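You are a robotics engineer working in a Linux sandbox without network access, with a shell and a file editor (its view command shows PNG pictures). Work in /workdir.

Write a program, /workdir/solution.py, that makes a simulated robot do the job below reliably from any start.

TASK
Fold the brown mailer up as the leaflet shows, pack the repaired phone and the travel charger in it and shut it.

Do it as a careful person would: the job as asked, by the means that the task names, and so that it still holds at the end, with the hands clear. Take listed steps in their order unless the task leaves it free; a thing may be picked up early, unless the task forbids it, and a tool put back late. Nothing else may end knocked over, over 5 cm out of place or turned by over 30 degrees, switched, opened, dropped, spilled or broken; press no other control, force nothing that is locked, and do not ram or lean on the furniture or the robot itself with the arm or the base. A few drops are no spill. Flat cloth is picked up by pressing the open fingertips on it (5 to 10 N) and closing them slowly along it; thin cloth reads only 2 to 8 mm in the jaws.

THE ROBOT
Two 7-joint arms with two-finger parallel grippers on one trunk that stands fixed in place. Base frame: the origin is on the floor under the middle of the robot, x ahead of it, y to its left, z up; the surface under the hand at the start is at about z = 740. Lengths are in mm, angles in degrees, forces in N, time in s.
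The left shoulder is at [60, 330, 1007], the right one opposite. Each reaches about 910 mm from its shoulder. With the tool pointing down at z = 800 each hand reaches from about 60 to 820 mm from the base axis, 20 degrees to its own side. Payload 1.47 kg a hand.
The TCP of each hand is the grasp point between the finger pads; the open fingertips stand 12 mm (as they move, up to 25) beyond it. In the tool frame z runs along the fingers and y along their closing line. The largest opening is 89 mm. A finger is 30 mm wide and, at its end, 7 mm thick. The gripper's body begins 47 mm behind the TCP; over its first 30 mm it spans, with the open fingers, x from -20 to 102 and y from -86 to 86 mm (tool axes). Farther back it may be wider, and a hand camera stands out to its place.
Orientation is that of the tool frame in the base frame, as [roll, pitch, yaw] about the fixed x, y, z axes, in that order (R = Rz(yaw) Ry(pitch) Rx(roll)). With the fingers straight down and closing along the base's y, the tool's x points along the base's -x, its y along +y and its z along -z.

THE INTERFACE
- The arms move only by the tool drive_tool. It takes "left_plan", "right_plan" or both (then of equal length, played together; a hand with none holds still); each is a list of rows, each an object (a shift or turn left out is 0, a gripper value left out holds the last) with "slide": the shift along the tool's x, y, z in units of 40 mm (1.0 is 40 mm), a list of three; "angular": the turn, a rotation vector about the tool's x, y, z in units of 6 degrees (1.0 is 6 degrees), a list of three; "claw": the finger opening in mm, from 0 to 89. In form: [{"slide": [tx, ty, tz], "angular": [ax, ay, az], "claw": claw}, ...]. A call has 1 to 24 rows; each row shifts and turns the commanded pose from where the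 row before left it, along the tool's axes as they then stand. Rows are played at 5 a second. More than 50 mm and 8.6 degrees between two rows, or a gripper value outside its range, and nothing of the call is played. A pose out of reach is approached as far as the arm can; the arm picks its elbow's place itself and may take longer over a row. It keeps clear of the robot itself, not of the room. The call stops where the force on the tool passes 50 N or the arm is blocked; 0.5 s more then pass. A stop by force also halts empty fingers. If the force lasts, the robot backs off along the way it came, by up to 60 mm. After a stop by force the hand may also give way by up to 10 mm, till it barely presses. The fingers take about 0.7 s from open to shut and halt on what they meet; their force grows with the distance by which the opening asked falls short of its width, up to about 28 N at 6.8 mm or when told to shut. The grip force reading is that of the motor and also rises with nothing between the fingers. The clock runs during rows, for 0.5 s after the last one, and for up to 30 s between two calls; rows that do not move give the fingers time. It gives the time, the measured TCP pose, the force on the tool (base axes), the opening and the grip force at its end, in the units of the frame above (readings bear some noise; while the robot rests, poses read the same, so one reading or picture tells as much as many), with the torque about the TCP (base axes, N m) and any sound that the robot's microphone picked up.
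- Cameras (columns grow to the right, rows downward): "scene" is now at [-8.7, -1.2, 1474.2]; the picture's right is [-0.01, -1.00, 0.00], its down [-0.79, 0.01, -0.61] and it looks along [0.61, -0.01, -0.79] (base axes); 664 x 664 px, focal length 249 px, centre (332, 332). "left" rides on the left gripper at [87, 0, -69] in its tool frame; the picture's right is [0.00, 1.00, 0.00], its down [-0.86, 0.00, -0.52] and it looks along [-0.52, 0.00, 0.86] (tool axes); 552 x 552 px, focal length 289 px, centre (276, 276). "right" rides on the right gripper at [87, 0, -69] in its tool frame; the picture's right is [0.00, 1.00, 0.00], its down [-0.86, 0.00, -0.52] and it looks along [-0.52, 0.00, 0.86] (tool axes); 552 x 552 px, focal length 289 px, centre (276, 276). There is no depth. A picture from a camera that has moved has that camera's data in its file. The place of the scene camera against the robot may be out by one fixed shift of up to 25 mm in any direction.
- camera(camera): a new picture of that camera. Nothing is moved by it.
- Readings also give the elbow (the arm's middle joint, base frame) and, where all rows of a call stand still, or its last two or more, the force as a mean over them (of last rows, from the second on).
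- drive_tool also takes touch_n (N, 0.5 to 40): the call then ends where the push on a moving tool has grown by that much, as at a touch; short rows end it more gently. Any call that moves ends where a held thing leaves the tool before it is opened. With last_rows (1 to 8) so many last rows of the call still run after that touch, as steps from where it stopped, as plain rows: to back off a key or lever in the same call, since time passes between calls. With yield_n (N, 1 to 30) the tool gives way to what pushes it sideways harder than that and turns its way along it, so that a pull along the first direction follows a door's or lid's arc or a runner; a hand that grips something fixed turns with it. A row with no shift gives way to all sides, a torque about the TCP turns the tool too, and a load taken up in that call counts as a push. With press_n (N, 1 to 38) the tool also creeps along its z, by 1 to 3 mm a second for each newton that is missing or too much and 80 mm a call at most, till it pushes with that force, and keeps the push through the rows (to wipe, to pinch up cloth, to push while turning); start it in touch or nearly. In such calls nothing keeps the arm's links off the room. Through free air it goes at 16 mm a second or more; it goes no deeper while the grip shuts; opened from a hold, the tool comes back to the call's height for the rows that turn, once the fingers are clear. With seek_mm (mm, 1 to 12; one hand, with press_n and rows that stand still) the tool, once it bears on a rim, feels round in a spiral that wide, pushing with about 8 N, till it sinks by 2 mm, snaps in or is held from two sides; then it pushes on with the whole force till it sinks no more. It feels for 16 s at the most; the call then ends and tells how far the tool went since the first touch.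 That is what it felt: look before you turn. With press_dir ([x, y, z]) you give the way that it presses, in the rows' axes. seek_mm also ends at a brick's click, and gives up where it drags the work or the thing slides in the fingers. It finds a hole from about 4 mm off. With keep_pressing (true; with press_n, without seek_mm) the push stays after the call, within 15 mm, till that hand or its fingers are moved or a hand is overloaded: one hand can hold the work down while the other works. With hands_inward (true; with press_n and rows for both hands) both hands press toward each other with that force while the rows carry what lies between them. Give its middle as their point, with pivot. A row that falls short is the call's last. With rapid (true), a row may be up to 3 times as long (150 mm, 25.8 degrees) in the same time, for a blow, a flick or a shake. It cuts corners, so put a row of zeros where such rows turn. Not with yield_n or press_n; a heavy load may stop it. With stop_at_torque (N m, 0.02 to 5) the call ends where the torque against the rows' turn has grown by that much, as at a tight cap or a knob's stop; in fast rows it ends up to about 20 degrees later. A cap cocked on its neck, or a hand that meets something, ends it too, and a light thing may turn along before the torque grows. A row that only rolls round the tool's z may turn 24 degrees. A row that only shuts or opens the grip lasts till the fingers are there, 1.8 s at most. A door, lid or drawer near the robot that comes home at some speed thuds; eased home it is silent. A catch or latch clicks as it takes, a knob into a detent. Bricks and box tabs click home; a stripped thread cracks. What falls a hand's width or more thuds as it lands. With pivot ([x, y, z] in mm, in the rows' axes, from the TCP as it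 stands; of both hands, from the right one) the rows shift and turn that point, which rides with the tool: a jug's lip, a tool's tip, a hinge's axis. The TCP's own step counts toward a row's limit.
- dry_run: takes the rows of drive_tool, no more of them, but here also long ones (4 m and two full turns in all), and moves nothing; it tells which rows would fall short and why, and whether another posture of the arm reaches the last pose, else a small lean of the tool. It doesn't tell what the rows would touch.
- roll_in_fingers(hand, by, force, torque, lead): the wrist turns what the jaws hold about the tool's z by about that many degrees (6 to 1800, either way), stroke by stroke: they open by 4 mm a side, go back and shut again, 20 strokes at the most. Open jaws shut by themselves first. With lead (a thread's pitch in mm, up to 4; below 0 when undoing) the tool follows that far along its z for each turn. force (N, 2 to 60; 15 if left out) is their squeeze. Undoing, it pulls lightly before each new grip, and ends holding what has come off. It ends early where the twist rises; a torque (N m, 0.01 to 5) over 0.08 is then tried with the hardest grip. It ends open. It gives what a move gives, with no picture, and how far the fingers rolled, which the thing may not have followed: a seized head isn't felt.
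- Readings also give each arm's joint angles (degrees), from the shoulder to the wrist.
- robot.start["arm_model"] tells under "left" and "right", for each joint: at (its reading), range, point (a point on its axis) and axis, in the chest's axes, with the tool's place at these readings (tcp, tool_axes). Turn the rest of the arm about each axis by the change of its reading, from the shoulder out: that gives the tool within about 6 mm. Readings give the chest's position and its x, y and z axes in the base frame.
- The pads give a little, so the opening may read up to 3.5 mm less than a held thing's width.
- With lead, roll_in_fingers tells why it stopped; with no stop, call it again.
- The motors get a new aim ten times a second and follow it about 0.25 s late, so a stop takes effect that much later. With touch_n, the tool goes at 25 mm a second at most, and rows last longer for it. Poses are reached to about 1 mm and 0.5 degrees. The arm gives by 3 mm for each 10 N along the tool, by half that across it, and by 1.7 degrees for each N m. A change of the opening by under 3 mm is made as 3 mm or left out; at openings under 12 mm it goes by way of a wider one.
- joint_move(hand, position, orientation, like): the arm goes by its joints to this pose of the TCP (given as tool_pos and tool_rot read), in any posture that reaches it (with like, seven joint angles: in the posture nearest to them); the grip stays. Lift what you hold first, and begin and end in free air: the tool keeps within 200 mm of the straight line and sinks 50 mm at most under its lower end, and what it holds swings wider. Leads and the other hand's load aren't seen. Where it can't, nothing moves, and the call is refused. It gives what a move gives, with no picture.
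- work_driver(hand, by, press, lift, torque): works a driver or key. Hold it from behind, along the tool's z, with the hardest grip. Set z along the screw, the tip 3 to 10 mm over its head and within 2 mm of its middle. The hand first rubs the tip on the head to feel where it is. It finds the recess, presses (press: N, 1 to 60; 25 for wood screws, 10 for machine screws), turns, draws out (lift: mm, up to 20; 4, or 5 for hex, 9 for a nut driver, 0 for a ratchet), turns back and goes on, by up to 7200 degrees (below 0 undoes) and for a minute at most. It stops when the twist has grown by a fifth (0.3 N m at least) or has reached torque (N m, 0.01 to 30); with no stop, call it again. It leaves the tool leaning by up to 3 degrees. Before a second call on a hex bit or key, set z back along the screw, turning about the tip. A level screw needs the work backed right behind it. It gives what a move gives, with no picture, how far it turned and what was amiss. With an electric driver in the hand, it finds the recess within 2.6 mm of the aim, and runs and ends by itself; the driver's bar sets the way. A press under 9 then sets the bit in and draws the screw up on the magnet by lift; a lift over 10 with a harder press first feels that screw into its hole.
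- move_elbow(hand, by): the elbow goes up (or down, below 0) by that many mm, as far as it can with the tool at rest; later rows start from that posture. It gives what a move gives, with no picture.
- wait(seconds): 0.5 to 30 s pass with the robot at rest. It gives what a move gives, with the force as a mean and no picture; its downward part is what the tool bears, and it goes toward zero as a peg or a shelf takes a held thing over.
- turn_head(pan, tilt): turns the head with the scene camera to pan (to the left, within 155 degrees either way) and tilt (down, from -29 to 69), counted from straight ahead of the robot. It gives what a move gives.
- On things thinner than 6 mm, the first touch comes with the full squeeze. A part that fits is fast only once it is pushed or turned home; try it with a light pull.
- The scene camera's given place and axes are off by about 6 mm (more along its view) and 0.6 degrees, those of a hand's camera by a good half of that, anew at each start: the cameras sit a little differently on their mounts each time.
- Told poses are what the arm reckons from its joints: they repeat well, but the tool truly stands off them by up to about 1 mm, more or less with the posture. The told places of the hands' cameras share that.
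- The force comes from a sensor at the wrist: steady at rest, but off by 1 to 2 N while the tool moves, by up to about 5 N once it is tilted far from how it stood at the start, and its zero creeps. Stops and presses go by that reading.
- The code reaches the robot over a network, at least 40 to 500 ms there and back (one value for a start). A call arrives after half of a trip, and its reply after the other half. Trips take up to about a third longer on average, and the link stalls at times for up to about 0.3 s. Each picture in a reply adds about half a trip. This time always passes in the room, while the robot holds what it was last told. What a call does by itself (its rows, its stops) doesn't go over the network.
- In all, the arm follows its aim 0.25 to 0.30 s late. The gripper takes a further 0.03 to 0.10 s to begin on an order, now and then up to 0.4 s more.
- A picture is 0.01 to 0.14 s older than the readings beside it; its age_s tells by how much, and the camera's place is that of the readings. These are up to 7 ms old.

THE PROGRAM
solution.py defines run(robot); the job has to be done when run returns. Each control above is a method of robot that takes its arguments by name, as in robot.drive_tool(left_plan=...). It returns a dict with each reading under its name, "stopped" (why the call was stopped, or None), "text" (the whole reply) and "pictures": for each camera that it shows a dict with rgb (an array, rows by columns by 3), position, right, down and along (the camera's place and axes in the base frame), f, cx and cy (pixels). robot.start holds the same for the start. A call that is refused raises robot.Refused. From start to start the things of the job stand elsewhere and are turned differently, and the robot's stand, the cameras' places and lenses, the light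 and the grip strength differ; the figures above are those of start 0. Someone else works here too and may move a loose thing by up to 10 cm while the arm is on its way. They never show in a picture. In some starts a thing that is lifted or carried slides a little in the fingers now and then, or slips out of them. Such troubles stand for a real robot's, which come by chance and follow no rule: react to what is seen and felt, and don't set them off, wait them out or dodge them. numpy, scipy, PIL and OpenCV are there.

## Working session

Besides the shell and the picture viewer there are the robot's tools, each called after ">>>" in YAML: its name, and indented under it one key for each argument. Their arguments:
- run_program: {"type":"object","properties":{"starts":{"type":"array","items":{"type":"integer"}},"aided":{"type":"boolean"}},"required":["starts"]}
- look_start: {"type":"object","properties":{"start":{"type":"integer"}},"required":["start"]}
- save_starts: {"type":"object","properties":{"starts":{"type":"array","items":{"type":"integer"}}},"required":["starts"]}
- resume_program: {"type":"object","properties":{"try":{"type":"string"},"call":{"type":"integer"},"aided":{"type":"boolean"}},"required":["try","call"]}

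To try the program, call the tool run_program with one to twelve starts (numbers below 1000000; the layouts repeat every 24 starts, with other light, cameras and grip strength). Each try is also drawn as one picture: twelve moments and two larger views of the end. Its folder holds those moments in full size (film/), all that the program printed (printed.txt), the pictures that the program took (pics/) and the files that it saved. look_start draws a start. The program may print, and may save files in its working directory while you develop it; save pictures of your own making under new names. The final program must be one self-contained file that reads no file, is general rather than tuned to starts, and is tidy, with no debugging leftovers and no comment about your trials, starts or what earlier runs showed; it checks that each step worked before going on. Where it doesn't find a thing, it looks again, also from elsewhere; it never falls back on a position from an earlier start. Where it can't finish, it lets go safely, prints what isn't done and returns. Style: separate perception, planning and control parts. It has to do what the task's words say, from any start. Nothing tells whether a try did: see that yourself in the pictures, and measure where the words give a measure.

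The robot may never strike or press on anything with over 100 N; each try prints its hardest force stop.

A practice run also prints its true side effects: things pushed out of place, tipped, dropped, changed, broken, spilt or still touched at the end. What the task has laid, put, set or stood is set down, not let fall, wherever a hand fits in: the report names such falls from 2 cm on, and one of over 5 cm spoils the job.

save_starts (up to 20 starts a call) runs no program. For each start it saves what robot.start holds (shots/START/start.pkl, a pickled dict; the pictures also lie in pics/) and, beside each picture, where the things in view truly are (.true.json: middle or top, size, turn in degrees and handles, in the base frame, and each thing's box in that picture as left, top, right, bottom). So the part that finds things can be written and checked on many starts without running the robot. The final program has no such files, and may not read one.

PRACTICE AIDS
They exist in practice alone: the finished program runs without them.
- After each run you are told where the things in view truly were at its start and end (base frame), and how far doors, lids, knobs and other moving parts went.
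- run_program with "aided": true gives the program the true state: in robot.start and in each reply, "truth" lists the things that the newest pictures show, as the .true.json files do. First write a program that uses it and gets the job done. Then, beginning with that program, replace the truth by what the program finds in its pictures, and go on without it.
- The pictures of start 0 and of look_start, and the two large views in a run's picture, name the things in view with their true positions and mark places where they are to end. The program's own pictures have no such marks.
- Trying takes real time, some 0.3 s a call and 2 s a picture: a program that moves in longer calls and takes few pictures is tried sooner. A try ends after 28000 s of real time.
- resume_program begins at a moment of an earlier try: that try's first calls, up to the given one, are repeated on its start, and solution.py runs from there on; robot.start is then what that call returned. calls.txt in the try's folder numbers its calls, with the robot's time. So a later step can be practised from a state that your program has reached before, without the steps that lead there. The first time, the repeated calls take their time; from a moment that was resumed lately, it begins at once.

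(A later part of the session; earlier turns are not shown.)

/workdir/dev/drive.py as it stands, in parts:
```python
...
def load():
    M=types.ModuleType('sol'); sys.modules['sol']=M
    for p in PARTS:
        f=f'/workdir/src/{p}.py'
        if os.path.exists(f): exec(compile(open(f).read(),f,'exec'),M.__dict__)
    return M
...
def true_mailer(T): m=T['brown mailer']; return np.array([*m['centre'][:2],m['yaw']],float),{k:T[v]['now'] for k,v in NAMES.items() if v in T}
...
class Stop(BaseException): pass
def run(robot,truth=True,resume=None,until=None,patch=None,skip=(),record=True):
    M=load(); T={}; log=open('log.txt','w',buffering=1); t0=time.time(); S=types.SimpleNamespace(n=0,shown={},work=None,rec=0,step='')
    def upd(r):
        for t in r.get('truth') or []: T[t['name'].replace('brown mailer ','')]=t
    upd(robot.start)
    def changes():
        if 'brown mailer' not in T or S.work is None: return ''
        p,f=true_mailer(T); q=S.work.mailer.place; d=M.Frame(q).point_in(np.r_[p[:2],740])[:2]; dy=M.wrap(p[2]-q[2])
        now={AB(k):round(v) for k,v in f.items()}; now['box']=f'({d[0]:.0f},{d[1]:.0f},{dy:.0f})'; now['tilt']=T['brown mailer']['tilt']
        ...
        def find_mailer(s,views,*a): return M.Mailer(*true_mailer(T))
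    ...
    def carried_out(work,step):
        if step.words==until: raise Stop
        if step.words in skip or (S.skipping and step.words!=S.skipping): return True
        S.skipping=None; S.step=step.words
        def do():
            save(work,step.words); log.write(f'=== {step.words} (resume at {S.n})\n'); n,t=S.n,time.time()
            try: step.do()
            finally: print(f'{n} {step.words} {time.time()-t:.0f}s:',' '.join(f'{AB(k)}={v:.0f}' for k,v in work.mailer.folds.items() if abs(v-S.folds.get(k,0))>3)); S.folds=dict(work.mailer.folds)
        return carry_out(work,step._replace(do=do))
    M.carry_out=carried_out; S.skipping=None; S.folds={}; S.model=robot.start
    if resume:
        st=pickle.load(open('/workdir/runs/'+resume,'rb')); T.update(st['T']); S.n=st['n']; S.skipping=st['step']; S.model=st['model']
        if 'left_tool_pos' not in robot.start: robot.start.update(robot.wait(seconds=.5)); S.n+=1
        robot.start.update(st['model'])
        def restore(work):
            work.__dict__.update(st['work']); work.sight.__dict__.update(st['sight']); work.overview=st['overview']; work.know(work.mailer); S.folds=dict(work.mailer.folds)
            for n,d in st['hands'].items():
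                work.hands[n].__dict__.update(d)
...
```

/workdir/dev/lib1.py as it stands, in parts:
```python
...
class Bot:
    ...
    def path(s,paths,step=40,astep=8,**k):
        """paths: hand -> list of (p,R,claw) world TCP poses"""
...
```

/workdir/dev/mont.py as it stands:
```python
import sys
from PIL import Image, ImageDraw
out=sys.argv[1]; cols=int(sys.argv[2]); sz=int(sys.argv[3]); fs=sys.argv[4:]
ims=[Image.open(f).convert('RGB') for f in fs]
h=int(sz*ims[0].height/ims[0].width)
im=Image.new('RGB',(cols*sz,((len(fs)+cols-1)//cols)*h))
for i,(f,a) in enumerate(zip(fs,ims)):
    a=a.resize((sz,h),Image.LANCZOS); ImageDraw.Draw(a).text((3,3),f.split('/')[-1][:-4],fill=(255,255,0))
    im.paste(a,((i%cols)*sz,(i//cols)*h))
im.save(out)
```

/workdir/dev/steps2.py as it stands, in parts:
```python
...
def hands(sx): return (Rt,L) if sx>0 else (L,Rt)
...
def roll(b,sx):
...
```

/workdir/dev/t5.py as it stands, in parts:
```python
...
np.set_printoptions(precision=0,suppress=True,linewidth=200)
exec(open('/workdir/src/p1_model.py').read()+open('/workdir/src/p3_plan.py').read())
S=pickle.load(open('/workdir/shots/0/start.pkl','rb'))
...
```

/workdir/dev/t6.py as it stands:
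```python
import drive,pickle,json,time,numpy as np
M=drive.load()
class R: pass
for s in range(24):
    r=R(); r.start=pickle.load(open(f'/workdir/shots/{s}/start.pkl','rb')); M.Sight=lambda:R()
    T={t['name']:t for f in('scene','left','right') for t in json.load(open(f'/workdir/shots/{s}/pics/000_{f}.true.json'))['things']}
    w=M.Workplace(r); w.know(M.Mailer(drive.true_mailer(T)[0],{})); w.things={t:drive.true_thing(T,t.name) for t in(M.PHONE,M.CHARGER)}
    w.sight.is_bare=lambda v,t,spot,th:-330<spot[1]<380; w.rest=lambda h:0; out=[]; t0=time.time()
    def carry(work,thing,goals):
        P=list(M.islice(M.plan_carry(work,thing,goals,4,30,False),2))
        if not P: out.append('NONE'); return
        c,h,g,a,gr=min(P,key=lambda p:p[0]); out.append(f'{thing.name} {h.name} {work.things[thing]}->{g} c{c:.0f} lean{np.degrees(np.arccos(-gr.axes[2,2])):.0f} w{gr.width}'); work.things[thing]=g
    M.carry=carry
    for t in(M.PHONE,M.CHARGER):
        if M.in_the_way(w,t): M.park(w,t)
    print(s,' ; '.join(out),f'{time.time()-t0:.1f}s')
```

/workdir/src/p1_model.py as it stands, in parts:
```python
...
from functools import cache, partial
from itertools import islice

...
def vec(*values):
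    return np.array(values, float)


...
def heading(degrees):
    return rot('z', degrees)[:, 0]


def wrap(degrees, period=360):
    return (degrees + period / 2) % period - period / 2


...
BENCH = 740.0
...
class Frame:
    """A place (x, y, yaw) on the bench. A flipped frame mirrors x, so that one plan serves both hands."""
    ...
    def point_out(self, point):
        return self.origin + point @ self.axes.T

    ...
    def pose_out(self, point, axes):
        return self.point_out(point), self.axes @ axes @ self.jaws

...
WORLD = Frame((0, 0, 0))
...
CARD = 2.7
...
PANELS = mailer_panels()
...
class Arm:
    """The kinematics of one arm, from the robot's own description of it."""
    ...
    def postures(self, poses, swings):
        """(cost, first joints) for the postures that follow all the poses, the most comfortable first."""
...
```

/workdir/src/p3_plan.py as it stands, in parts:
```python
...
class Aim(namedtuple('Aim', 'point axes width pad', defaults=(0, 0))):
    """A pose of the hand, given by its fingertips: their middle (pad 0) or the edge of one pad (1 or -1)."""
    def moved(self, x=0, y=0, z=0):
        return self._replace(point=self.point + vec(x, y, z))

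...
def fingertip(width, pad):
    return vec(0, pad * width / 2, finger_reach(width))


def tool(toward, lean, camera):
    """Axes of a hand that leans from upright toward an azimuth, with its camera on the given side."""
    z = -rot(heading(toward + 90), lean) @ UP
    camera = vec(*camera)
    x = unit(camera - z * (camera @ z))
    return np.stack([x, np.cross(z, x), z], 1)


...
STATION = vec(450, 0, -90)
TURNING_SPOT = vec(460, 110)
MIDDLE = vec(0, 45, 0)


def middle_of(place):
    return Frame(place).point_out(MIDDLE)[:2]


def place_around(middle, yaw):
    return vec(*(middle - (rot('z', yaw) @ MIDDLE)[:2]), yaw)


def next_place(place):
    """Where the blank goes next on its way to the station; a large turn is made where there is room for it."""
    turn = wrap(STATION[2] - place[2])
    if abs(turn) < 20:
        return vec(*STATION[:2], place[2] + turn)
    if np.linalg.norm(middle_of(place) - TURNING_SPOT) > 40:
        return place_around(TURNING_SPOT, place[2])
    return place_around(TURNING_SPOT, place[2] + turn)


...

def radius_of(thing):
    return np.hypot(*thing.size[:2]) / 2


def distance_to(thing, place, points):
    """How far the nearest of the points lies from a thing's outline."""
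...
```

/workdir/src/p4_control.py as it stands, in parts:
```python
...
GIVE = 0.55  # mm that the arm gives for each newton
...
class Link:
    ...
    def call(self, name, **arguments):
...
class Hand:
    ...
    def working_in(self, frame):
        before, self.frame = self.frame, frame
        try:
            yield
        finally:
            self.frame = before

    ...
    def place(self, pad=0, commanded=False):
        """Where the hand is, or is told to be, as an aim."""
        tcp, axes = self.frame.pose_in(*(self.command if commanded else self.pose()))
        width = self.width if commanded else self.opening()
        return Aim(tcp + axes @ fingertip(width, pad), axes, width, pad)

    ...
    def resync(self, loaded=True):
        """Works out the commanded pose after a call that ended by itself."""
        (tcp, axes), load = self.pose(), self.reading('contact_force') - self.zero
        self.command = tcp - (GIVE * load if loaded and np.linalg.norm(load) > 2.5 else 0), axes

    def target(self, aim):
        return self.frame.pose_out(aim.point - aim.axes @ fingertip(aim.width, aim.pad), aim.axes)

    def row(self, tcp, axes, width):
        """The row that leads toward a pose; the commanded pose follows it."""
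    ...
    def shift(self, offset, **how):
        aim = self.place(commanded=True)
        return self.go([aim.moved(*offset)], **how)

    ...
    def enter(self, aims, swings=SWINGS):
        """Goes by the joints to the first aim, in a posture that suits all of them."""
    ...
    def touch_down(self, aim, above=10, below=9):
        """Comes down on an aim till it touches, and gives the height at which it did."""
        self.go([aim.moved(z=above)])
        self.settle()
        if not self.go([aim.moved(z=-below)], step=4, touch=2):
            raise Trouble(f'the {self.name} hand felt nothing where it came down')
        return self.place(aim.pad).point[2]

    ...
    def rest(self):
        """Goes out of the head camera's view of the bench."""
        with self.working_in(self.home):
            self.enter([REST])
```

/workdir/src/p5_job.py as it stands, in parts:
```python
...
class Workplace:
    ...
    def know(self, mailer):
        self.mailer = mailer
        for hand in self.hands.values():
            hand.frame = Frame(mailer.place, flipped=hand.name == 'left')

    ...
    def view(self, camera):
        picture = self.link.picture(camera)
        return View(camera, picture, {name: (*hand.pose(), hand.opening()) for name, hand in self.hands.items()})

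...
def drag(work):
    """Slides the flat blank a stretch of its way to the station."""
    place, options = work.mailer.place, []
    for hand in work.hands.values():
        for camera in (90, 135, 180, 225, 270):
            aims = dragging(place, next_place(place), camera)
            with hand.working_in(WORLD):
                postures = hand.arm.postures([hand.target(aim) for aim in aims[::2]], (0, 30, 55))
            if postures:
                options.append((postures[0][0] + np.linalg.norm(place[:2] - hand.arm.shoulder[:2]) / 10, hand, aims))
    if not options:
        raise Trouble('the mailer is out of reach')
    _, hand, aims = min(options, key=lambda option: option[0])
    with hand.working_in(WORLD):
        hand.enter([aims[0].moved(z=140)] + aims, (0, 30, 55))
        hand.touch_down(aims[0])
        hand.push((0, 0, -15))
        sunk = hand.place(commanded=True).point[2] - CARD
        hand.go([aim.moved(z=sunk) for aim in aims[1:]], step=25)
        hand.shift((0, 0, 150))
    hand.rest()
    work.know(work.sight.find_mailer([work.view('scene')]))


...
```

```bash
cd /workdir; head -75 runs/059_start3/log.txt | cut -c1-170; grep SEEN runs/059_start3/log.txt | tail -9
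```

```text
1 t1 survey:60 drive r[ 18.   12.3 308.7] w89 F[0. 0. 0.] box=(-218,79,150) phone=(509,-77,8,-32,t0) charger=(723,188,10,41,t0) 
2 t5 survey:60 joint r[400.3 -90.7 230. ] w89 F[-0.1 -0.1  0.1] q[-116   68  128  140  -47   95 -146]  
3 t5 survey:60 drive l[405.4   4.5 221. ] w89 F[-0.3 -0.2  0.3]  
4 t12 survey:60 joint l[399.9 -89.8 229.2] w89 F[-0.3  0.1  0.5] q[-115   68  128  140  -47   95 -146]  
5 t13 survey:61 turn_  
6 t13 view:28 camer  
   SEEN 1 find_mailer [529. 218.  60.]  (0.0s)
   SEEN 2 find_thing phone [509. -77. -32.] (0.0s)
   SEEN 3 find_thing charger [723. 188.  41.] (0.0s)
=== lay the phone aside (resume at 6)
7 t18 carry:104 joint r[509.4 -76.9 144.9] w89 F[-0.6 -0.1  0.4] q[-30  29  68 111 -31  61  -7] box=(0,0,0) 
8 t18 view:28 camer  
   SEEN 4 find_thing phone [509. -77. -32.] (0.0s)
9 t20 carry:113 drive r[508.5 -76.7  49.1] w75 F[ 0.5  0.1 -0.4]  
10 t22 carry:115 drive r[508.8 -77.5   9.8] w75 F[-0.1  0.2 -0.4]  
11 t24 carry:118 drive r[509.3 -77.5   4.1] w49 F[ 0.   0.  -0.1] phone=(509,-78,8,-32,t0) 
12 t26 carry:126 drive r[ 580.5 -240.4   34. ] w49 F[ 0.   0.5 -0.9] phone=(580,-241,38,-32,t0) 
13 t27 carry:127 drive r[ 581.1 -240.5   18.6] w49 F[-0.1  0.4 -0.9] phone=(581,-241,22,-32,t0) 
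14 t29 carry:127 drive r[ 579.6 -240.2    4. ] w49 F[ 0.2 -0.2  0.8] phone=(580,-241,8,-32,t0) stopped in row 6 (right hand): the force on the tool changed by as much as 
15 t30 carry:129 drive r[ 579.6 -240.2    7. ] w65 F[ 0.  -0.2  0.7]  
16 t31 carry:130 drive r[ 579.3 -239.8  157.1] w65 F[-0.1 -0.1  0.7]  
17 t32 park:153 drive r[239.9 129.2 164.4] w89 F[0.3 0.1 0.5]  
18 t36 park:153 joint r[400.1 -90.  230. ] w89 F[ 0.1 -0.   0.4] q[-116   68  128  140  -47   95 -146]  
=== lay the charger aside (resume at 18)
19 t45 carry:104 joint r[667.3 139.6 130.8] w89 F[-0.1 -0.7  0.3] q[ 10  51  38  78 -46  31  22]  
20 t45 view:28 camer  
   SEEN 5 find_thing charger [723. 188.  41.] (0.0s)
21 t47 carry:113 drive r[705.2 172.2  52.9] w78 F[-0.2  0.4 -0.2]  
22 t50 carry:115 drive r[719.6 185.3  15.5] w78 F[0.4 0.2 0.2]  
23 t52 carry:118 drive r[722.4 186.4  10.7] w52 F[0.1 0.2 0.4] charger=(723,187,10,41,t0) 
24 t57 carry:126 drive r[ 658.3 -300.1   43.2] w52 F[0.3 0.5 0. ] charger=(659,-302,43,-90,t1) 
25 t58 carry:127 drive r[ 658.5 -301.6   25.2] w52 F[ 0.5  0.1 -0.3] charger=(659,-303,25,-90,t1) 
26 t60 carry:127 drive r[ 659.7 -300.2   10.6] w52 F[0.  0.1 1. ] charger=(660,-302,10,-90,t0) stopped in row 6 (right hand): the force on the tool changed by as much as 
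27 t61 carry:129 drive r[ 659.7 -298.5   13.4] w68 F[0.1 0.1 0.8]  
28 t63 carry:130 drive r[ 659.9 -219.4  139.6] w68 F[ 0.  -0.2  0.6]  
29 t65 park:153 drive r[214.7 210.  146. ] w89 F[0.1 0.1 0.5]  
30 t71 park:153 joint r[399.5 -90.  229.7] w89 F[-0.2 -0.1  0.8] q[-115   68  128  140  -47   95 -146]  
=== bring the mailer to the hands (resume at 30)
31 t73 drag:175 joint l[489.6 240.4 142.7] w89 F[-0.2  0.   0.2] q[ -75   29   93  128  -35   59 -142]  
32 t74 drag:176 drive l[491.  240.4  12.5] w89 F[-0.2 -0.1 -0.5]  
33 t76 drag:176 drive l[491.2 241.    3.1] w89 F[0.2 0.7 1.5]  stopped in row 4 (left hand): the force on the tool changed by as much as was asked; the commanded pose now
34 t77 drag:177 drive l[491.3 240.7   2.8] w89 F[-4.8  2.7 15.3]  
35 t78 drag:177 drive l[491.2 240.9   2.9] w89 F[ 1.  -0.1 12.5]  
36 t79 drag:177 drive l[491.2 240.9   2.8] w89 F[-2.  1. 16.]  
37 t82 drag:179 drive l[456.8  92.3   2.4] w90 F[ 0.8  6.2 14.4] box=(-109,-34,0) 
38 t83 drag:180 drive l[453.9  90.3 144.7] w89 F[-0.1  0.3  0. ] box=(-110,-33,0) 
39 t85 drag:181 joint l[400.3 -90.1 229.9] w89 F[0.2 0.5 0.4] q[-116   68  128  140  -47   95 -146]  
40 t85 view:28 camer  
   SEEN 6 find_mailer [503. 106.  60.]  (0.0s)
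=== bring the mailer to the hands (resume at 40)
41 t90 drag:175 joint l[463.8 128.2 142.8] w89 F[-0.2  0.2 -0.3] q[-56  26  88 126 -31  57  35] box=(0,0,0) 
42 t91 drag:176 drive l[463.8 127.8  12.8] w89 F[ 0.5 -0.5  0.4]  
43 t93 drag:176 drive l[464.8 129.4   2.8] w89 F[-0.6  1.   0.8]  stopped in row 5 (left hand): the force on the tool changed by as much as was asked; the commanded pose 
44 t94 drag:177 drive l[464.7 128.7   2.8] w89 F[-4.   4.  16.2]  
45 t95 drag:177 drive l[464.7 128.7   2.8] w89 F[ 0.9  0.4 11.8]  
46 t96 drag:177 drive l[464.8 129.1   2.7] w89 F[-0.1  0.1 15.8]  
47 t101 drag:179 drive l[458.8 105.4  -1.1] w91 F[-1.5  0.4  6.4] box=(5,-3,-1) 
48 t102 drag:180 drive l[459.1 106.9  80.2] w89 F[-0.8  0.6 -0.5]  stopped in row 3 (left hand): the held thing left the tool; the commanded pose is now the measured one
49 t103 drag:180 drive l[459.4 106.9 144.6] w89 F[-0.7  0.1 -0.8]  
50 t105 drag:181 joint l[400.1 -90.4 230. ] w89 F[ 0.  -0.6 -0.8] q[-116   68  128  140  -47   95 -146]  
51 t105 view:28 camer  
   SEEN 7 find_mailer [508. 109.  59.]  (0.0s)
=== bring the mailer to the hands (resume at 51)
52 t110 drag:175 joint l[469.8 131.8 142.6] w89 F[-0.1  0.3  0. ] q[-55  26  87 125 -31  58  34] box=(0,0,0) 
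53 t112 drag:176 drive l[469.4 132.1  12.5] w89 F[ 0.2 -0.4  0.7]  
54 t113 drag:176 drive l[470.7 132.4   3. ] w89 F[0.1 0.7 0.3]  stopped in row 5 (left hand): the force on the tool changed by as much as was asked; the commanded pose no
55 t114 drag:177 drive l[470.5 131.8   2.8] w89 F[-3.4  4.  15.9]  
56 t115 drag:177 drive l[470.6 132.3   2.8] w89 F[ 1.1 -0.5 13.5]  
57 t120 drag:179 drive l[457.5 105.6  -0.4] w91 F[-0.5  0.5  5.5] box=(-2,2,-2) 
58 t122 drag:180 drive l[457.3 106.4 145.5] w89 F[ 0.1  0.7 -0.4]  
59 t124 drag:181 joint l[400.3 -90.1 229.9] w89 F[-0.1 -0.2 -0.7] q[-116   68  128  140  -47   95 -146]  
60 t124 view:28 camer  
   SEEN 8 find_mailer [505. 108.  57.]  (0.0s)
=== bring the mailer to the hands (resume at 60)
61 t129 drag:175 joint l[467.2 132.3 142.8] w89 F[-0.2  0.4  0.5] q[-56  26  88 126 -31  58  34] box=(0,0,0) 
   SEEN 9 find_mailer [508. 113.  55.]  (0.0s)
   SEEN 10 find_mailer [507. 113.  53.]  (0.0s)
   SEEN 11 find_mailer [506. 116.  51.]  (0.0s)
   SEEN 12 find_mailer [506. 119.  50.]  (0.0s)
   SEEN 13 find_mailer [505. 118.  48.]  (0.0s)
   SEEN 14 find_mailer [503. 115.  46.]  (0.0s)
   SEEN 15 find_mailer [503. 117.  45.]  (0.0s)
   SEEN 16 find_mailer [495.  84.  45.]  (0.0s)
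   SEEN 17 find_mailer [497.  91.  43.]  (0.0s)
```

```bash
cd /workdir; ls runs/059_start3/pics | grep png | head -5; python3 dev/mont.py dev/m0.png 3 600 runs/059_start3/pics/006_scene.png runs/059_start3/pics/008_right.png runs/059_start3/pics/020_right.png
```

```text
000_left.png
000_right.png
000_scene.png
008_scene.png
010_right.pngTraceback (most recent call last):
  File "/workdir/dev/mont.py", line 4, in <module>
    ims=[Image.open(f).convert('RGB') for f in fs]
         ~~~~~~~~~~^^^
    fp = builtins.open(filename, "rb")
FileNotFoundError: [Errno 2] No such file or directory: 'runs/059_start3/pics/006_scene.png'
```

View /workdir/dev/m0.png

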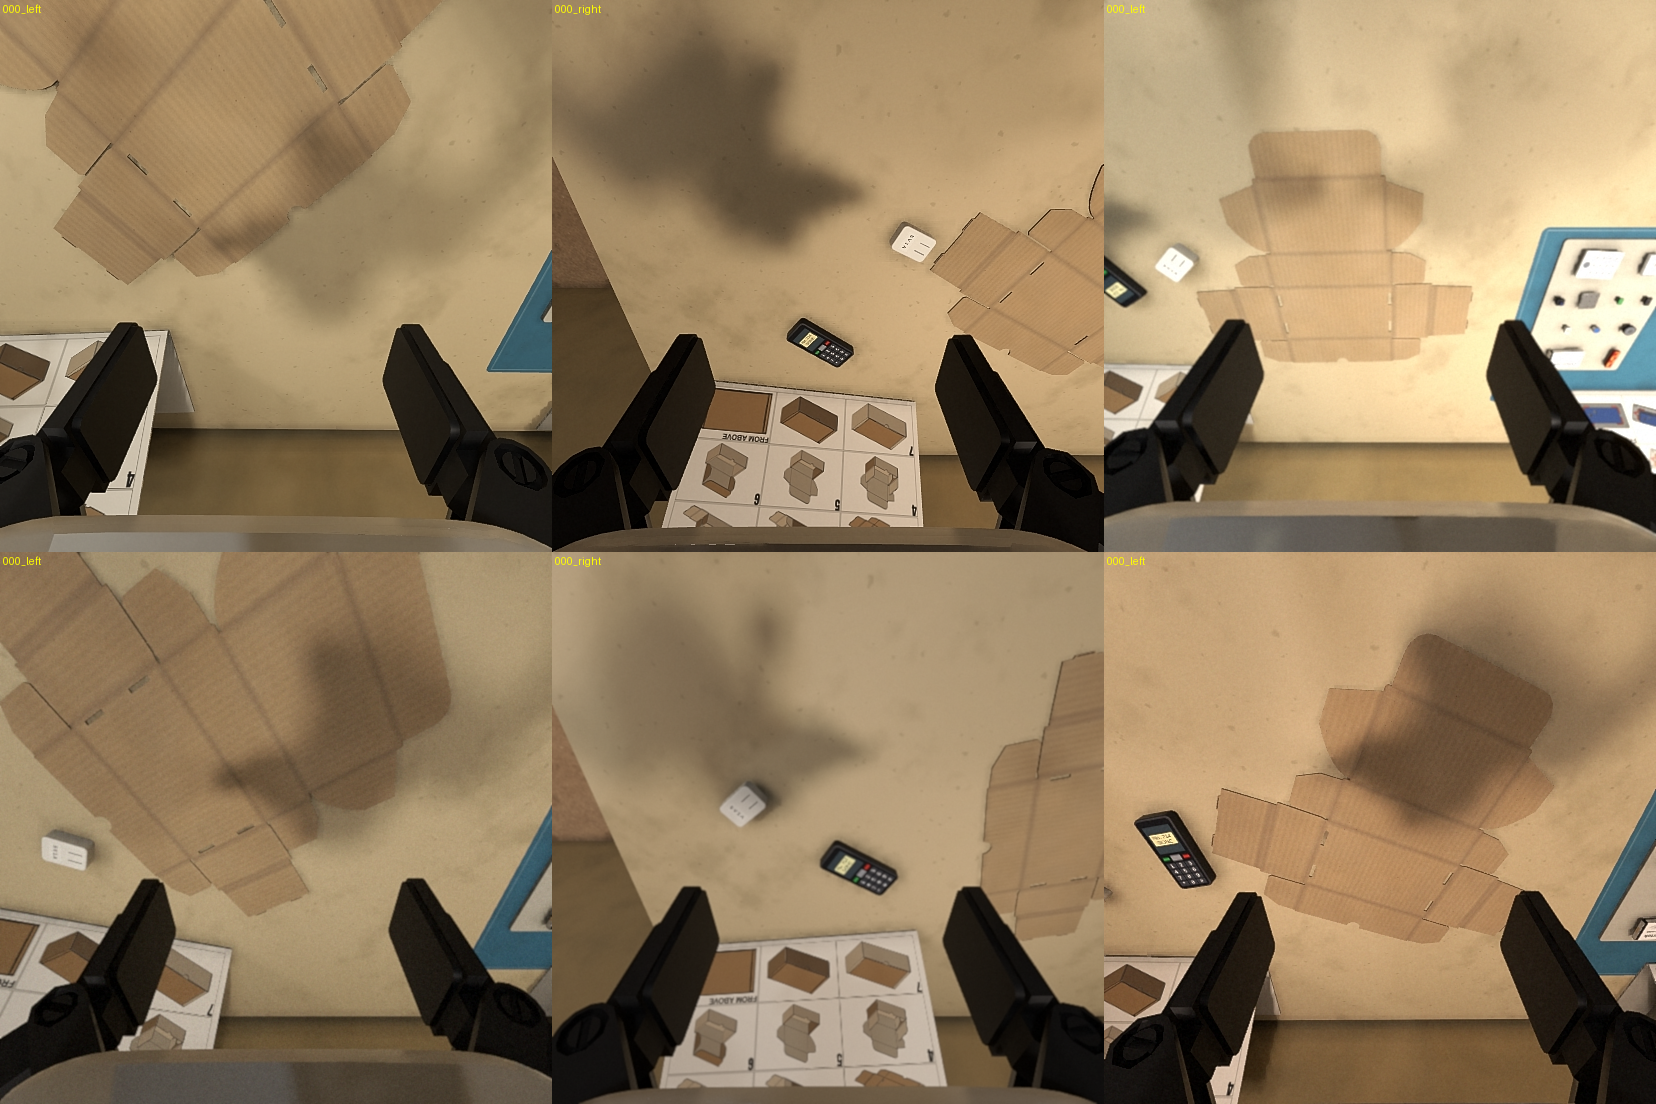

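```bash
cd /workdir; head -12 runs/059_start3/calls.txt; tail -1 runs/059_start3/calls.txt; ls runs/059_start3/pics | grep png | sed -n 6,7p;  python3 dev/mont.py dev/m0.png 3 600 runs/059_start3/pics/008_scene.png $(ls runs/059_start3/pics/*right.png | sed -n 2,3p)
```

```text
1 1.0 s drive_tool
2 4.6 s joint_move
3 5.4 s drive_tool
4 12.2 s joint_move
5 13.4 s turn_head
6 13.5 s camera
7 18.0 s joint_move
8 18.2 s camera
9 19.5 s drive_tool
10 21.7 s drive_tool
11 23.5 s drive_tool
12 26.1 s drive_tool
154 296.8 s camera
026_right.png
052_scene.png
```

View /workdir/dev/m0.png

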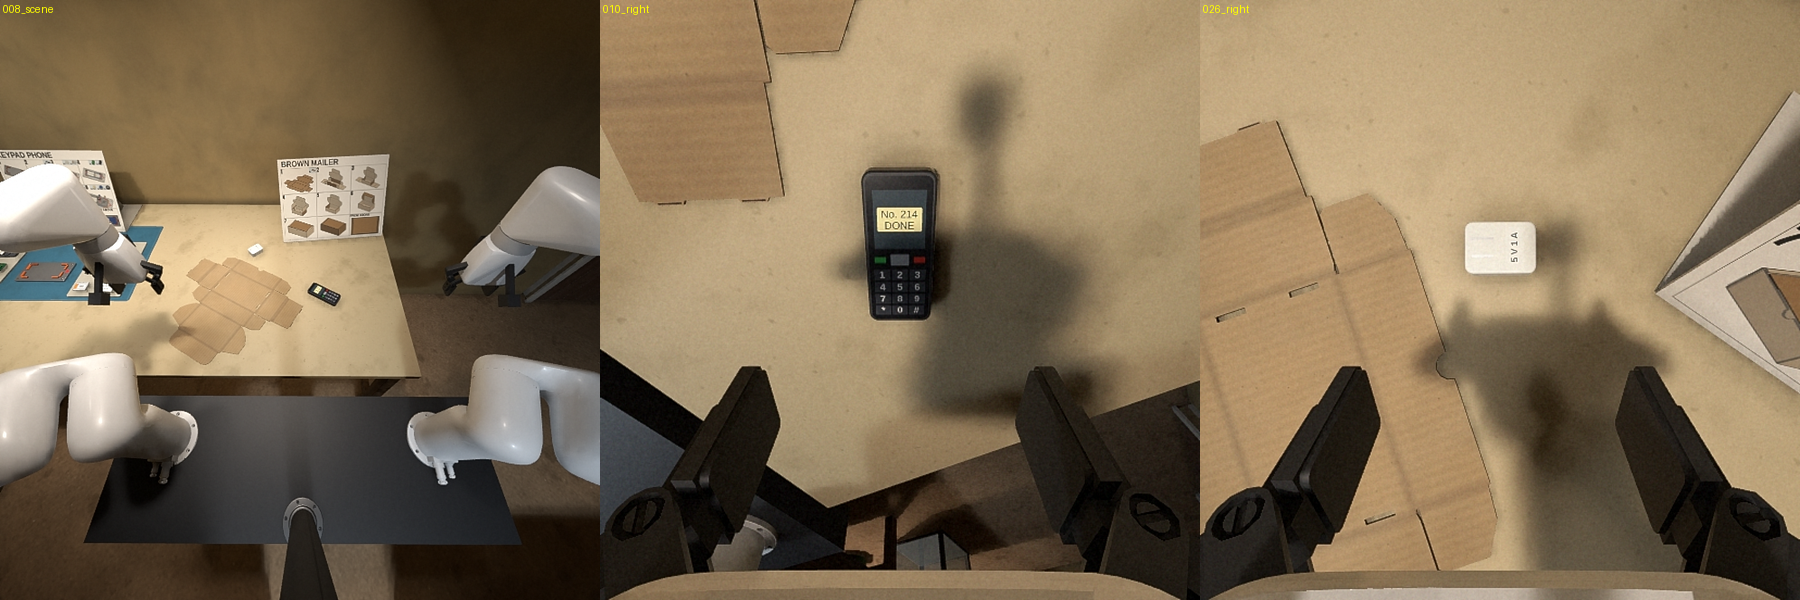

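```bash
cd /workdir; python3 - <<'EOF'
p=open('src/p3_plan.py').read()
old=p[p.index("def next_place(place):"):p.index("def radius_of(thing):")]
new='''def between(place, goal, part):
    return place_around(middle_of(place) + (middle_of(goal) - middle_of(place)) * part,
                        place[2] + (goal[2] - place[2]) * part)


def next_place(place):
    """Where the blank goes next on its way to the station; a large turn is made where there is room for it."""
    turn = wrap(STATION[2] - place[2])
    spot, near = (TURNING_SPOT, 60) if abs(turn) > 30 else (middle_of(STATION), 150)
    return place_around(spot, place[2] + turn * (np.linalg.norm(middle_of(place) - spot) < near))


def dragging(place, goal, spot):
    """A fingertip presses on a spot of the blank and goes further than it, since the card lags behind."""
    return [Aim(Frame(between(place, goal, part)).point_out(vec(*spot, CARD - BENCH)), tool(0, 0, heading(90)))
            for part in np.linspace(-0.14, 1.14, 17)]


def drag_ways(place):
    """The aims of each hand for the next stroke: one hand slides the blank, and it takes both to turn it."""
    goal = next_place(place)
    if goal[2] == place[2]:
        return {'left' if place[1] > 0 else 'right': dragging(place, goal, (0, 0))}
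    for turn in range(66, 0, -6):
        end = vec(*place_around(middle_of(goal), place[2] + np.clip(goal[2] - place[2], -turn, turn)))
        for spots in permutations(((190, 0), (-190, 0))), permutations(((0, 205), (0, -88))):
            for right, left in ([dragging(place, end, spot) for spot in pair] for pair in spots):
                if all(b.point[1] - a.point[1] > 160 and min(a.point[0], b.point[0]) > 315
                       for a, b in zip(right, left)):
                    return {'right': right, 'left': left}
    return {'right': dragging(place, place + vec(60, 0, 0), (0, 0))}


def route_cover(place):
    """Points that the blank passes over on its way to the station."""
    rim = np.vstack([np.linspace(a, b, 4) for panel in PANELS.values()
                     for a, b in zip(panel.outline, np.roll(panel.outline, -1, 0))])
    rim, places = np.c_[rim, np.zeros(len(rim))], [place]
    for _ in range(3):
        places += [between(places[-1], next_place(places[-1]), part) for part in np.linspace(0, 1, 16)]
    return np.vstack([Frame(place).point_out(rim)[:, :2] for place in places])


'''
p=p.replace(old,new).replace("TURNING_SPOT = vec(460, 110)","TURNING_SPOT = vec(475, 110)")
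p=p.replace('''def radius_of(thing):
    return np.hypot(*thing.size[:2]) / 2


''','')
p=p.replace("end = vec(*place_around(middle_of(goal), place[2] + np.clip(goal[2] - place[2], -turn, turn)))","end = place_around(middle_of(goal), place[2] + np.clip(goal[2] - place[2], -turn, turn))")
p=p.replace("def dragging(place, goal, spot):","def dragging(place, goal, spot):").replace("tool(0, 0, heading(90)))\n            for part in np.linspace(-0.14","tool(0, 0, (1, 0, 0)))\n            for part in np.linspace(-0.14")
open('src/p3_plan.py','w').write(p)
p=open('src/p1_model.py').read()
p=p.replace("from itertools import islice","from itertools import islice, permutations")
open('src/p1_model.py','w').write(p)
p=open('src/p4_control.py').read()
p=p.rstrip()+'''


def drag_along(link, ways, force):
    """The hands press down at the first of their aims, in the base frame, and go through the others in step."""
    plans = {}
    for hand, aims in ways.items():
        with hand.working_in(WORLD):
            hand.enter([aims[0].moved(z=120)] + aims[::4], swings=(0, 30, 55))
            hand.touch_down(aims[0])
            hand.shift((0, 0, -GIVE * force), step=4)
    for hand, aims in ways.items():
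        with hand.working_in(WORLD):
            sunk = hand.place(commanded=True).point[2] - aims[0].point[2]
            plans[f'{hand.name}_plan'] = [hand.row(*hand.target(aim.moved(z=sunk)), aim.width) for aim in aims]
    link.call('drive_tool', **plans)
    for hand in ways:
        hand.resync()
        hand.shift((0, 0, 160))
'''
open('src/p4_control.py','w').write(p)
p=open('src/p5_job.py').read()
old=p[p.index("    place, options = work.mailer.place, []"):p.index("    work.know(work.sight.find_mailer([work.view('scene')]))")]
new='''    ways = {work.hands[name]: aims for name, aims in drag_ways(work.mailer.place).items()}
    drag_along(work.link, ways, 14)
    for hand in ways:
        hand.rest()
'''
p=p.replace(old,new)
open('src/p5_job.py','w').write(p)
EOF
cat > dev/t7.py <<'EOF'
import drive,pickle,json,numpy as np
M=drive.load(); S=pickle.load(open('/workdir/shots/0/start.pkl','rb')); A={h:M.Arm(S,h) for h in M.SIDES}
for s in range(24):
    T={t['name']:t for f in('scene','left','right') for t in json.load(open(f'/workdir/shots/{s}/pics/000_{f}.true.json'))['things']}
    p=drive.true_mailer(T)[0]; out=[]
    for i in range(9):
        if np.linalg.norm(p[:2]-M.STATION[:2])<14 and abs(M.wrap(p[2]+90))<4: break
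        W=M.drag_ways(p); mar=[]
        for h,aims in W.items():
            P=A[h].postures([M.WORLD.pose_out(a.point-a.axes@M.fingertip(0,0),a.axes) for a in [aims[0].moved(z=120)]+aims[::4]],(0,30,55)); mar.append('%d'%P[0][0] if P else 'X')
        if len(W)==1: a=list(W.values())[0]; p=p+np.r_[(a[-1].point-a[0].point)[:2]/1.28,0]
        else:
            d=lambda k:W['left'][k].point-W['right'][k].point; t=M.wrap(np.degrees(np.arctan2(d(-1)[1],d(-1)[0])-np.arctan2(d(0)[1],d(0)[0])))/1.28
            p=M.place_around(M.middle_of(M.next_place(p)),p[2]+t)
        out.append(f'{p[2]:.0f}({"/".join(mar)})')
    print(s,*out)
EOF
cd dev; python3 t7.py; python3 t6.py | cut -c1-170 | grep -E "left|NONE"
```

```text
0 178(4/4) 226(4/14) 232(4/14) 256(4/4) 270(4/4)
1 73(4) 31(4/4) -35(4/24) -53(4/4) -83(4/62) -90(4/12)
2 158(4) 224(4/15) 230(4/14) 242(4/4) 270(4/4)
3 60(4) 30(4/4) -36(4/23) -54(4/4) -90(4/62) -90(4)
4 50(4) 2(4/36) -46(4/4) -52(4/4) -76(4/62) -90(4/30)
5 60(4) 30(4/4) -36(4/23) -54(4/4) -90(4/62) -90(4)
6 153(4) 219(4/12) 231(4/14) 249(4/4) 270(4/4)
7 92(4) 146(4/59) 212(4/7) 230(4/14) 242(4/4) 270(4/4)
8 52(4) 22(4/36) -44(4/12) -50(4/4) -62(4/62) -90(4/58)
9 -90(4/4)
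10 89(4) 35(4/4) -31(4/28) -49(4/4) -55(4/4) -90(4/61) -90(4)
11 14(4) -46(4/4) -52(4/4) -76(4/62) -90(4/30)
12 29(4) -37(4/22) -49(4/4) -55(4/4) -90(4/61) -90(4)
13 118(4) 148(4/57) 214(4/9) 232(4/15) 256(4/4) 270(4/4)
14 -2(4) -50(4/4) -62(4/62) -90(4/58)
15 13(4) -47(4/4) -53(4/4) -83(4/62) -90(4/12)
16 15(4) -45(4/4) -51(4/4) -69(4/62) -90(4/46)
17 51(4) 9(4/36) -45(4/4) -51(4/4) -69(4/62) -90(4/46)
18 62(4) 32(4/4) -34(4/25) -52(4/4) -76(4/62) -90(4/30)
19 -11(4) -47(4/4) -53(4/4) -83(4/62) -90(4/12)
20 67(4) 31(4/4) -35(4/24) -53(4/4) -83(4/62) -90(4/12)
21 -90(4/4)
22 53(4) 29(4/4) -37(4/22) -49(4/4) -55(4/4) -90(4/61) -90(4)
23 126(4) 150(4/58) 216(4/10) 234(4/16) 270(4/4) 270(4)Traceback (most recent call last):
  File "/workdir/dev/t6.py", line 15, in <module>
    if M.in_the_way(w,t): M.park(w,t)
                          ~~~~~~^^^^^
  File "/workdir/src/p5_job.py", line 153, in park
    carry(work, thing, lambda hand: spots(hand.name)).rest()
    ^^^^^^^^^^^^^^^^^^^^^^^^^^^^^^^^^^^^^^^^^^^^^^^^^^^^^^
AttributeError: 'NoneType' object has no attribute 'rest'
```

```bash
cd /workdir; python3 - <<'EOF'
p=open('src/p3_plan.py').read()
p=p.replace("for spots in permutations(((190, 0), (-190, 0))), permutations(((0, 205), (0, -88))):\n            for right, left in ([dragging(place, end, spot) for spot in pair] for pair in spots):",
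"for pair in DRAG_SPOTS:\n            for right, left in permutations([dragging(place, end, spot) for spot in pair]):")
p=p.replace("MIDDLE = vec(0, 45, 0)\n","MIDDLE = vec(0, 45, 0)\nDRAG_SPOTS = (((190, 0), (-190, 0)), ((0, 205), (0, -88)), ((135, 0), (-190, 0)), ((190, 0), (-135, 0)))\n")
open('src/p3_plan.py','w').write(p)
EOF
cd dev; python3 t7.py | head -8; sed -i 's/M.carry=carry/w.rest=0; M.carry=lambda *a:(carry(*a),type("H",(),{"rest":lambda s:0})())[1]/' t6.py; python3 t6.py | cut -c1-170 | grep -E "left|NONE"
```

```text
0 178(4/4) 226(4/14) 270(4/5) 270(4)
1 73(4) 31(4/4) -35(4/24) -71(4/23) -90(4/42)
2 158(4) 224(4/15) 270(4/5) 270(4)
3 60(4) 30(4/4) -36(4/23) -78(4/23) -90(4/25)
4 50(4) 2(4/36) -46(4/4) -90(4/22) -90(4/4)
5 60(4) 30(4/4) -36(4/23) -78(4/23) -90(4/25)
6 153(4) 219(4/12) 270(4/7) 270(4)
7 92(4) 146(4/59) 212(4/7) 230(4/14) 270(4/4) 270(4)
```

```bash
cd /workdir; python3 - <<'EOF'
p=open('dev/drive.py').read()
p=p.replace("skip=(),record=True):","skip=(),record=True,strict=False):")
p=p.replace("""            try: step.do()
""","""            if strict and S.prev==step.words and 'bring' not in step.words: print('RETRY needed:',step.words); raise Stop
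            S.prev=step.words
            try: step.do()
            except M.Trouble as e:
                log.write(f'   TROUBLE {e}\\n')
                if strict: print('TROUBLE',e); raise Stop
                raise
""")
p=p.replace("S.skipping=None; S.folds={}","S.skipping=S.prev=None; S.folds={}")
open('dev/drive.py','w').write(p)
EOF
cat > solution.py <<'EOF'
import sys; sys.path.insert(0,'/workdir/dev')
import drive
def run(robot): drive.run(robot,strict=True)
EOF
```

```text
(no output)
```

>>> run_program:
  starts: [2]
  aided: true

```text
start 2: the program ran to its end; ended at 51 s after 25 calls; force stops 0; side effects: none; picture: runs/060_start2/film.png
truly, at the start (base frame, mm): brown mailer middle [570.0, 177.0, 741.0], turned 158.0 degrees; repaired phone middle [485.0, -219.0, 748.0], turned -79.0 degrees; brown mailer inside top [568.0, 173.0, 743.0], turned 158.0 degrees; travel charger middle [681.0, -76.0, 750.0], turned -15.0 degrees; brown mailer right front ear middle [490.0, 301.0, 741.0], turned to -0.0 degrees (shut 90.0, open 0.0); brown mailer right wall top middle [418.0, 237.0, 741.0], turned to 0.0 degrees (shut 90.0, open 0.0); brown mailer right outer wall middle [450.0, 224.0, 741.0], turned to -0.0 degrees (shut 90.0, open 0.0); brown mailer right inner wall middle [387.0, 249.0, 741.0], turned to 0.0 degrees (shut 90.0, open 0.0); brown mailer front wall middle [602.0, 258.0, 741.0], turned to 0.0 degrees (shut 90.0, open 0.0); brown mailer right back ear middle [427.0, 141.0, 741.0], turned to 0.0 degrees (shut 90.0, open 0.0); brown mailer back wall middle [538.0, 96.0, 741.0], turned to -0.0 degrees (shut 90.0, open 0.0); brown mailer right lid wing middle [404.0, 56.0, 741.0], turned to 0.0 degrees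 (shut 90.0, open 0.0); brown mailer left front ear middle [713.0, 213.0, 741.0], turned to -0.0 degrees (shut 90.0, open 0.0); brown mailer tuck flap middle [476.0, -59.0, 741.0], turned to -0.0 degrees (shut 90.0, open 0.0); brown mailer left outer wall middle [690.0, 130.0, 741.0], turned to -0.0 degrees (shut 90.0, open 0.0); brown mailer lid middle [506.0, 17.0, 741.0], turned to -0.0 degrees (shut 90.0, open 0.0)
truly, at the end (base frame, mm): brown mailer middle [570.0, 177.0, 741.0], turned 158.0 degrees; repaired phone middle [620.0, -221.0, 748.0], turned -79.0 degrees; brown mailer inside top [568.0, 173.0, 743.0], turned 158.0 degrees; travel charger middle [674.0, -147.0, 750.0], turned -17.0 degrees; brown mailer left lid wing middle [608.0, -24.0, 741.0], turned to 0.0 degrees (shut 90.0, open 0.0); brown mailer left back ear middle [650.0, 53.0, 741.0], turned to 0.0 degrees (shut 90.0, open 0.0); leaflet middle [876.0, -188.0, 873.0], turned -102.0 degrees; brown mailer left inner wall middle [752.0, 105.0, 741.0], turned to 0.0 degrees (shut 90.0, open 0.0); brown mailer lid middle [506.0, 17.0, 741.0], turned to -0.0 degrees (shut 90.0, open 0.0); brown mailer left wall top middle [721.0, 117.0, 741.0], turned to 0.0 degrees (shut 90.0, open 0.0); brown mailer tuck flap middle [476.0, -59.0, 741.0], turned to -0.0 degrees (shut 90.0, open 0.0); brown mailer left outer wall middle [690.0, 130.0, 741.0], turned to -0.0 degrees (shut 90.0, open 0.0); brown mailer back wall middle [538.0, 96.0, 741.0], turned to -0.0 degrees (shut 90.0, open 0.0); brown mailer right inner wall middle [387.0, 249.0, 741.0], turned to 0.0 degrees (shut 90.0, open 0.0); brown mailer right front ear middle [490.0, 301.0, 741.0], turned to -0.0 degrees (shut 90.0, open 0.0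); brown mailer right wall top middle [418.0, 237.0, 741.0], turned to 0.0 degrees (shut 90.0, open 0.0)
truly, parts that move: brown mailer right front ear turns from 90 (shut) to 0 (open) degrees: -0 at the start, -0 to -0 on the way, -0 at the end; brown mailer right wall top turns from 90 (shut) to 0 (open) degrees: 0 at the start, 0 to 0 on the way, 0 at the end; brown mailer right outer wall turns from 90 (shut) to 0 (open) degrees: -0 at the start, -0 to -0 on the way, -0 at the end; brown mailer right inner wall turns from 90 (shut) to 0 (open) degrees: 0 at the start, 0 to 0 on the way, 0 at the end; brown mailer front wall turns from 90 (shut) to 0 (open) degrees: 0 at the start, 0 to 0 on the way, 0 at the end; brown mailer right back ear turns from 90 (shut) to 0 (open) degrees: 0 at the start, 0 to 0 on the way, 0 at the end; brown mailer back wall turns from 90 (shut) to 0 (open) degrees: -0 at the start, -0 to -0 on the way, -0 at the end; brown mailer right lid wing turns from 90 (shut) to 0 (open) degrees: 0 at the start, 0 to 0 on the way, 0 at the end
6 lay the phone aside 16s: 
TROUBLE the fingers missed the charger
18 lay the charger aside 8s: 
25 calls, 31 s
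```

```bash
cd /workdir; tail -12 runs/060_start2/log.txt | cut -c1-200
```

```text
17 t33 park:153 drive r[219.9 169.6 164.5] w89 F[0.1 0.1 0.6]  
18 t38 park:153 joint r[400.2 -90.6 229.8] w89 F[-0.  -0.1  0.5] q[-116   68  128  140  -47   95 -146]  
=== lay the charger aside (resume at 18)
19 t42 carry:104 joint r[681.2 -75.6 146.2] w89 F[ 0.  -0.2  0.2] q[  2  51  38  61 -30  77 -40]  
20 t42 view:28 camer  
   SEEN 5 find_thing charger [681. -76. -15.] (0.0s)
21 t43 carry:113 drive r[681.2 -75.5  49.1] w64 F[0.2 0.3 0.7] charger=(678,-109,10,-16,t0) 
22 t46 carry:115 drive r[680.8 -76.2   6.6] w64 F[-0.1 -0.4 -0.5] charger=(674,-147,10,-17,t0) 
23 t47 carry:118 drive r[680.6 -76.2   2.1] w0 F[-0.1 -0.3 -0.7]  
24 t49 carry:119 drive r[680.7 -76.2   6.4] w64 F[-0.1 -0.3 -0.7]  
25 t50 carry:120 drive r[680.5 -76.6 137.8] w64 F[-0.2  0.1 -0.4]  
   TROUBLE the fingers missed the charger
```

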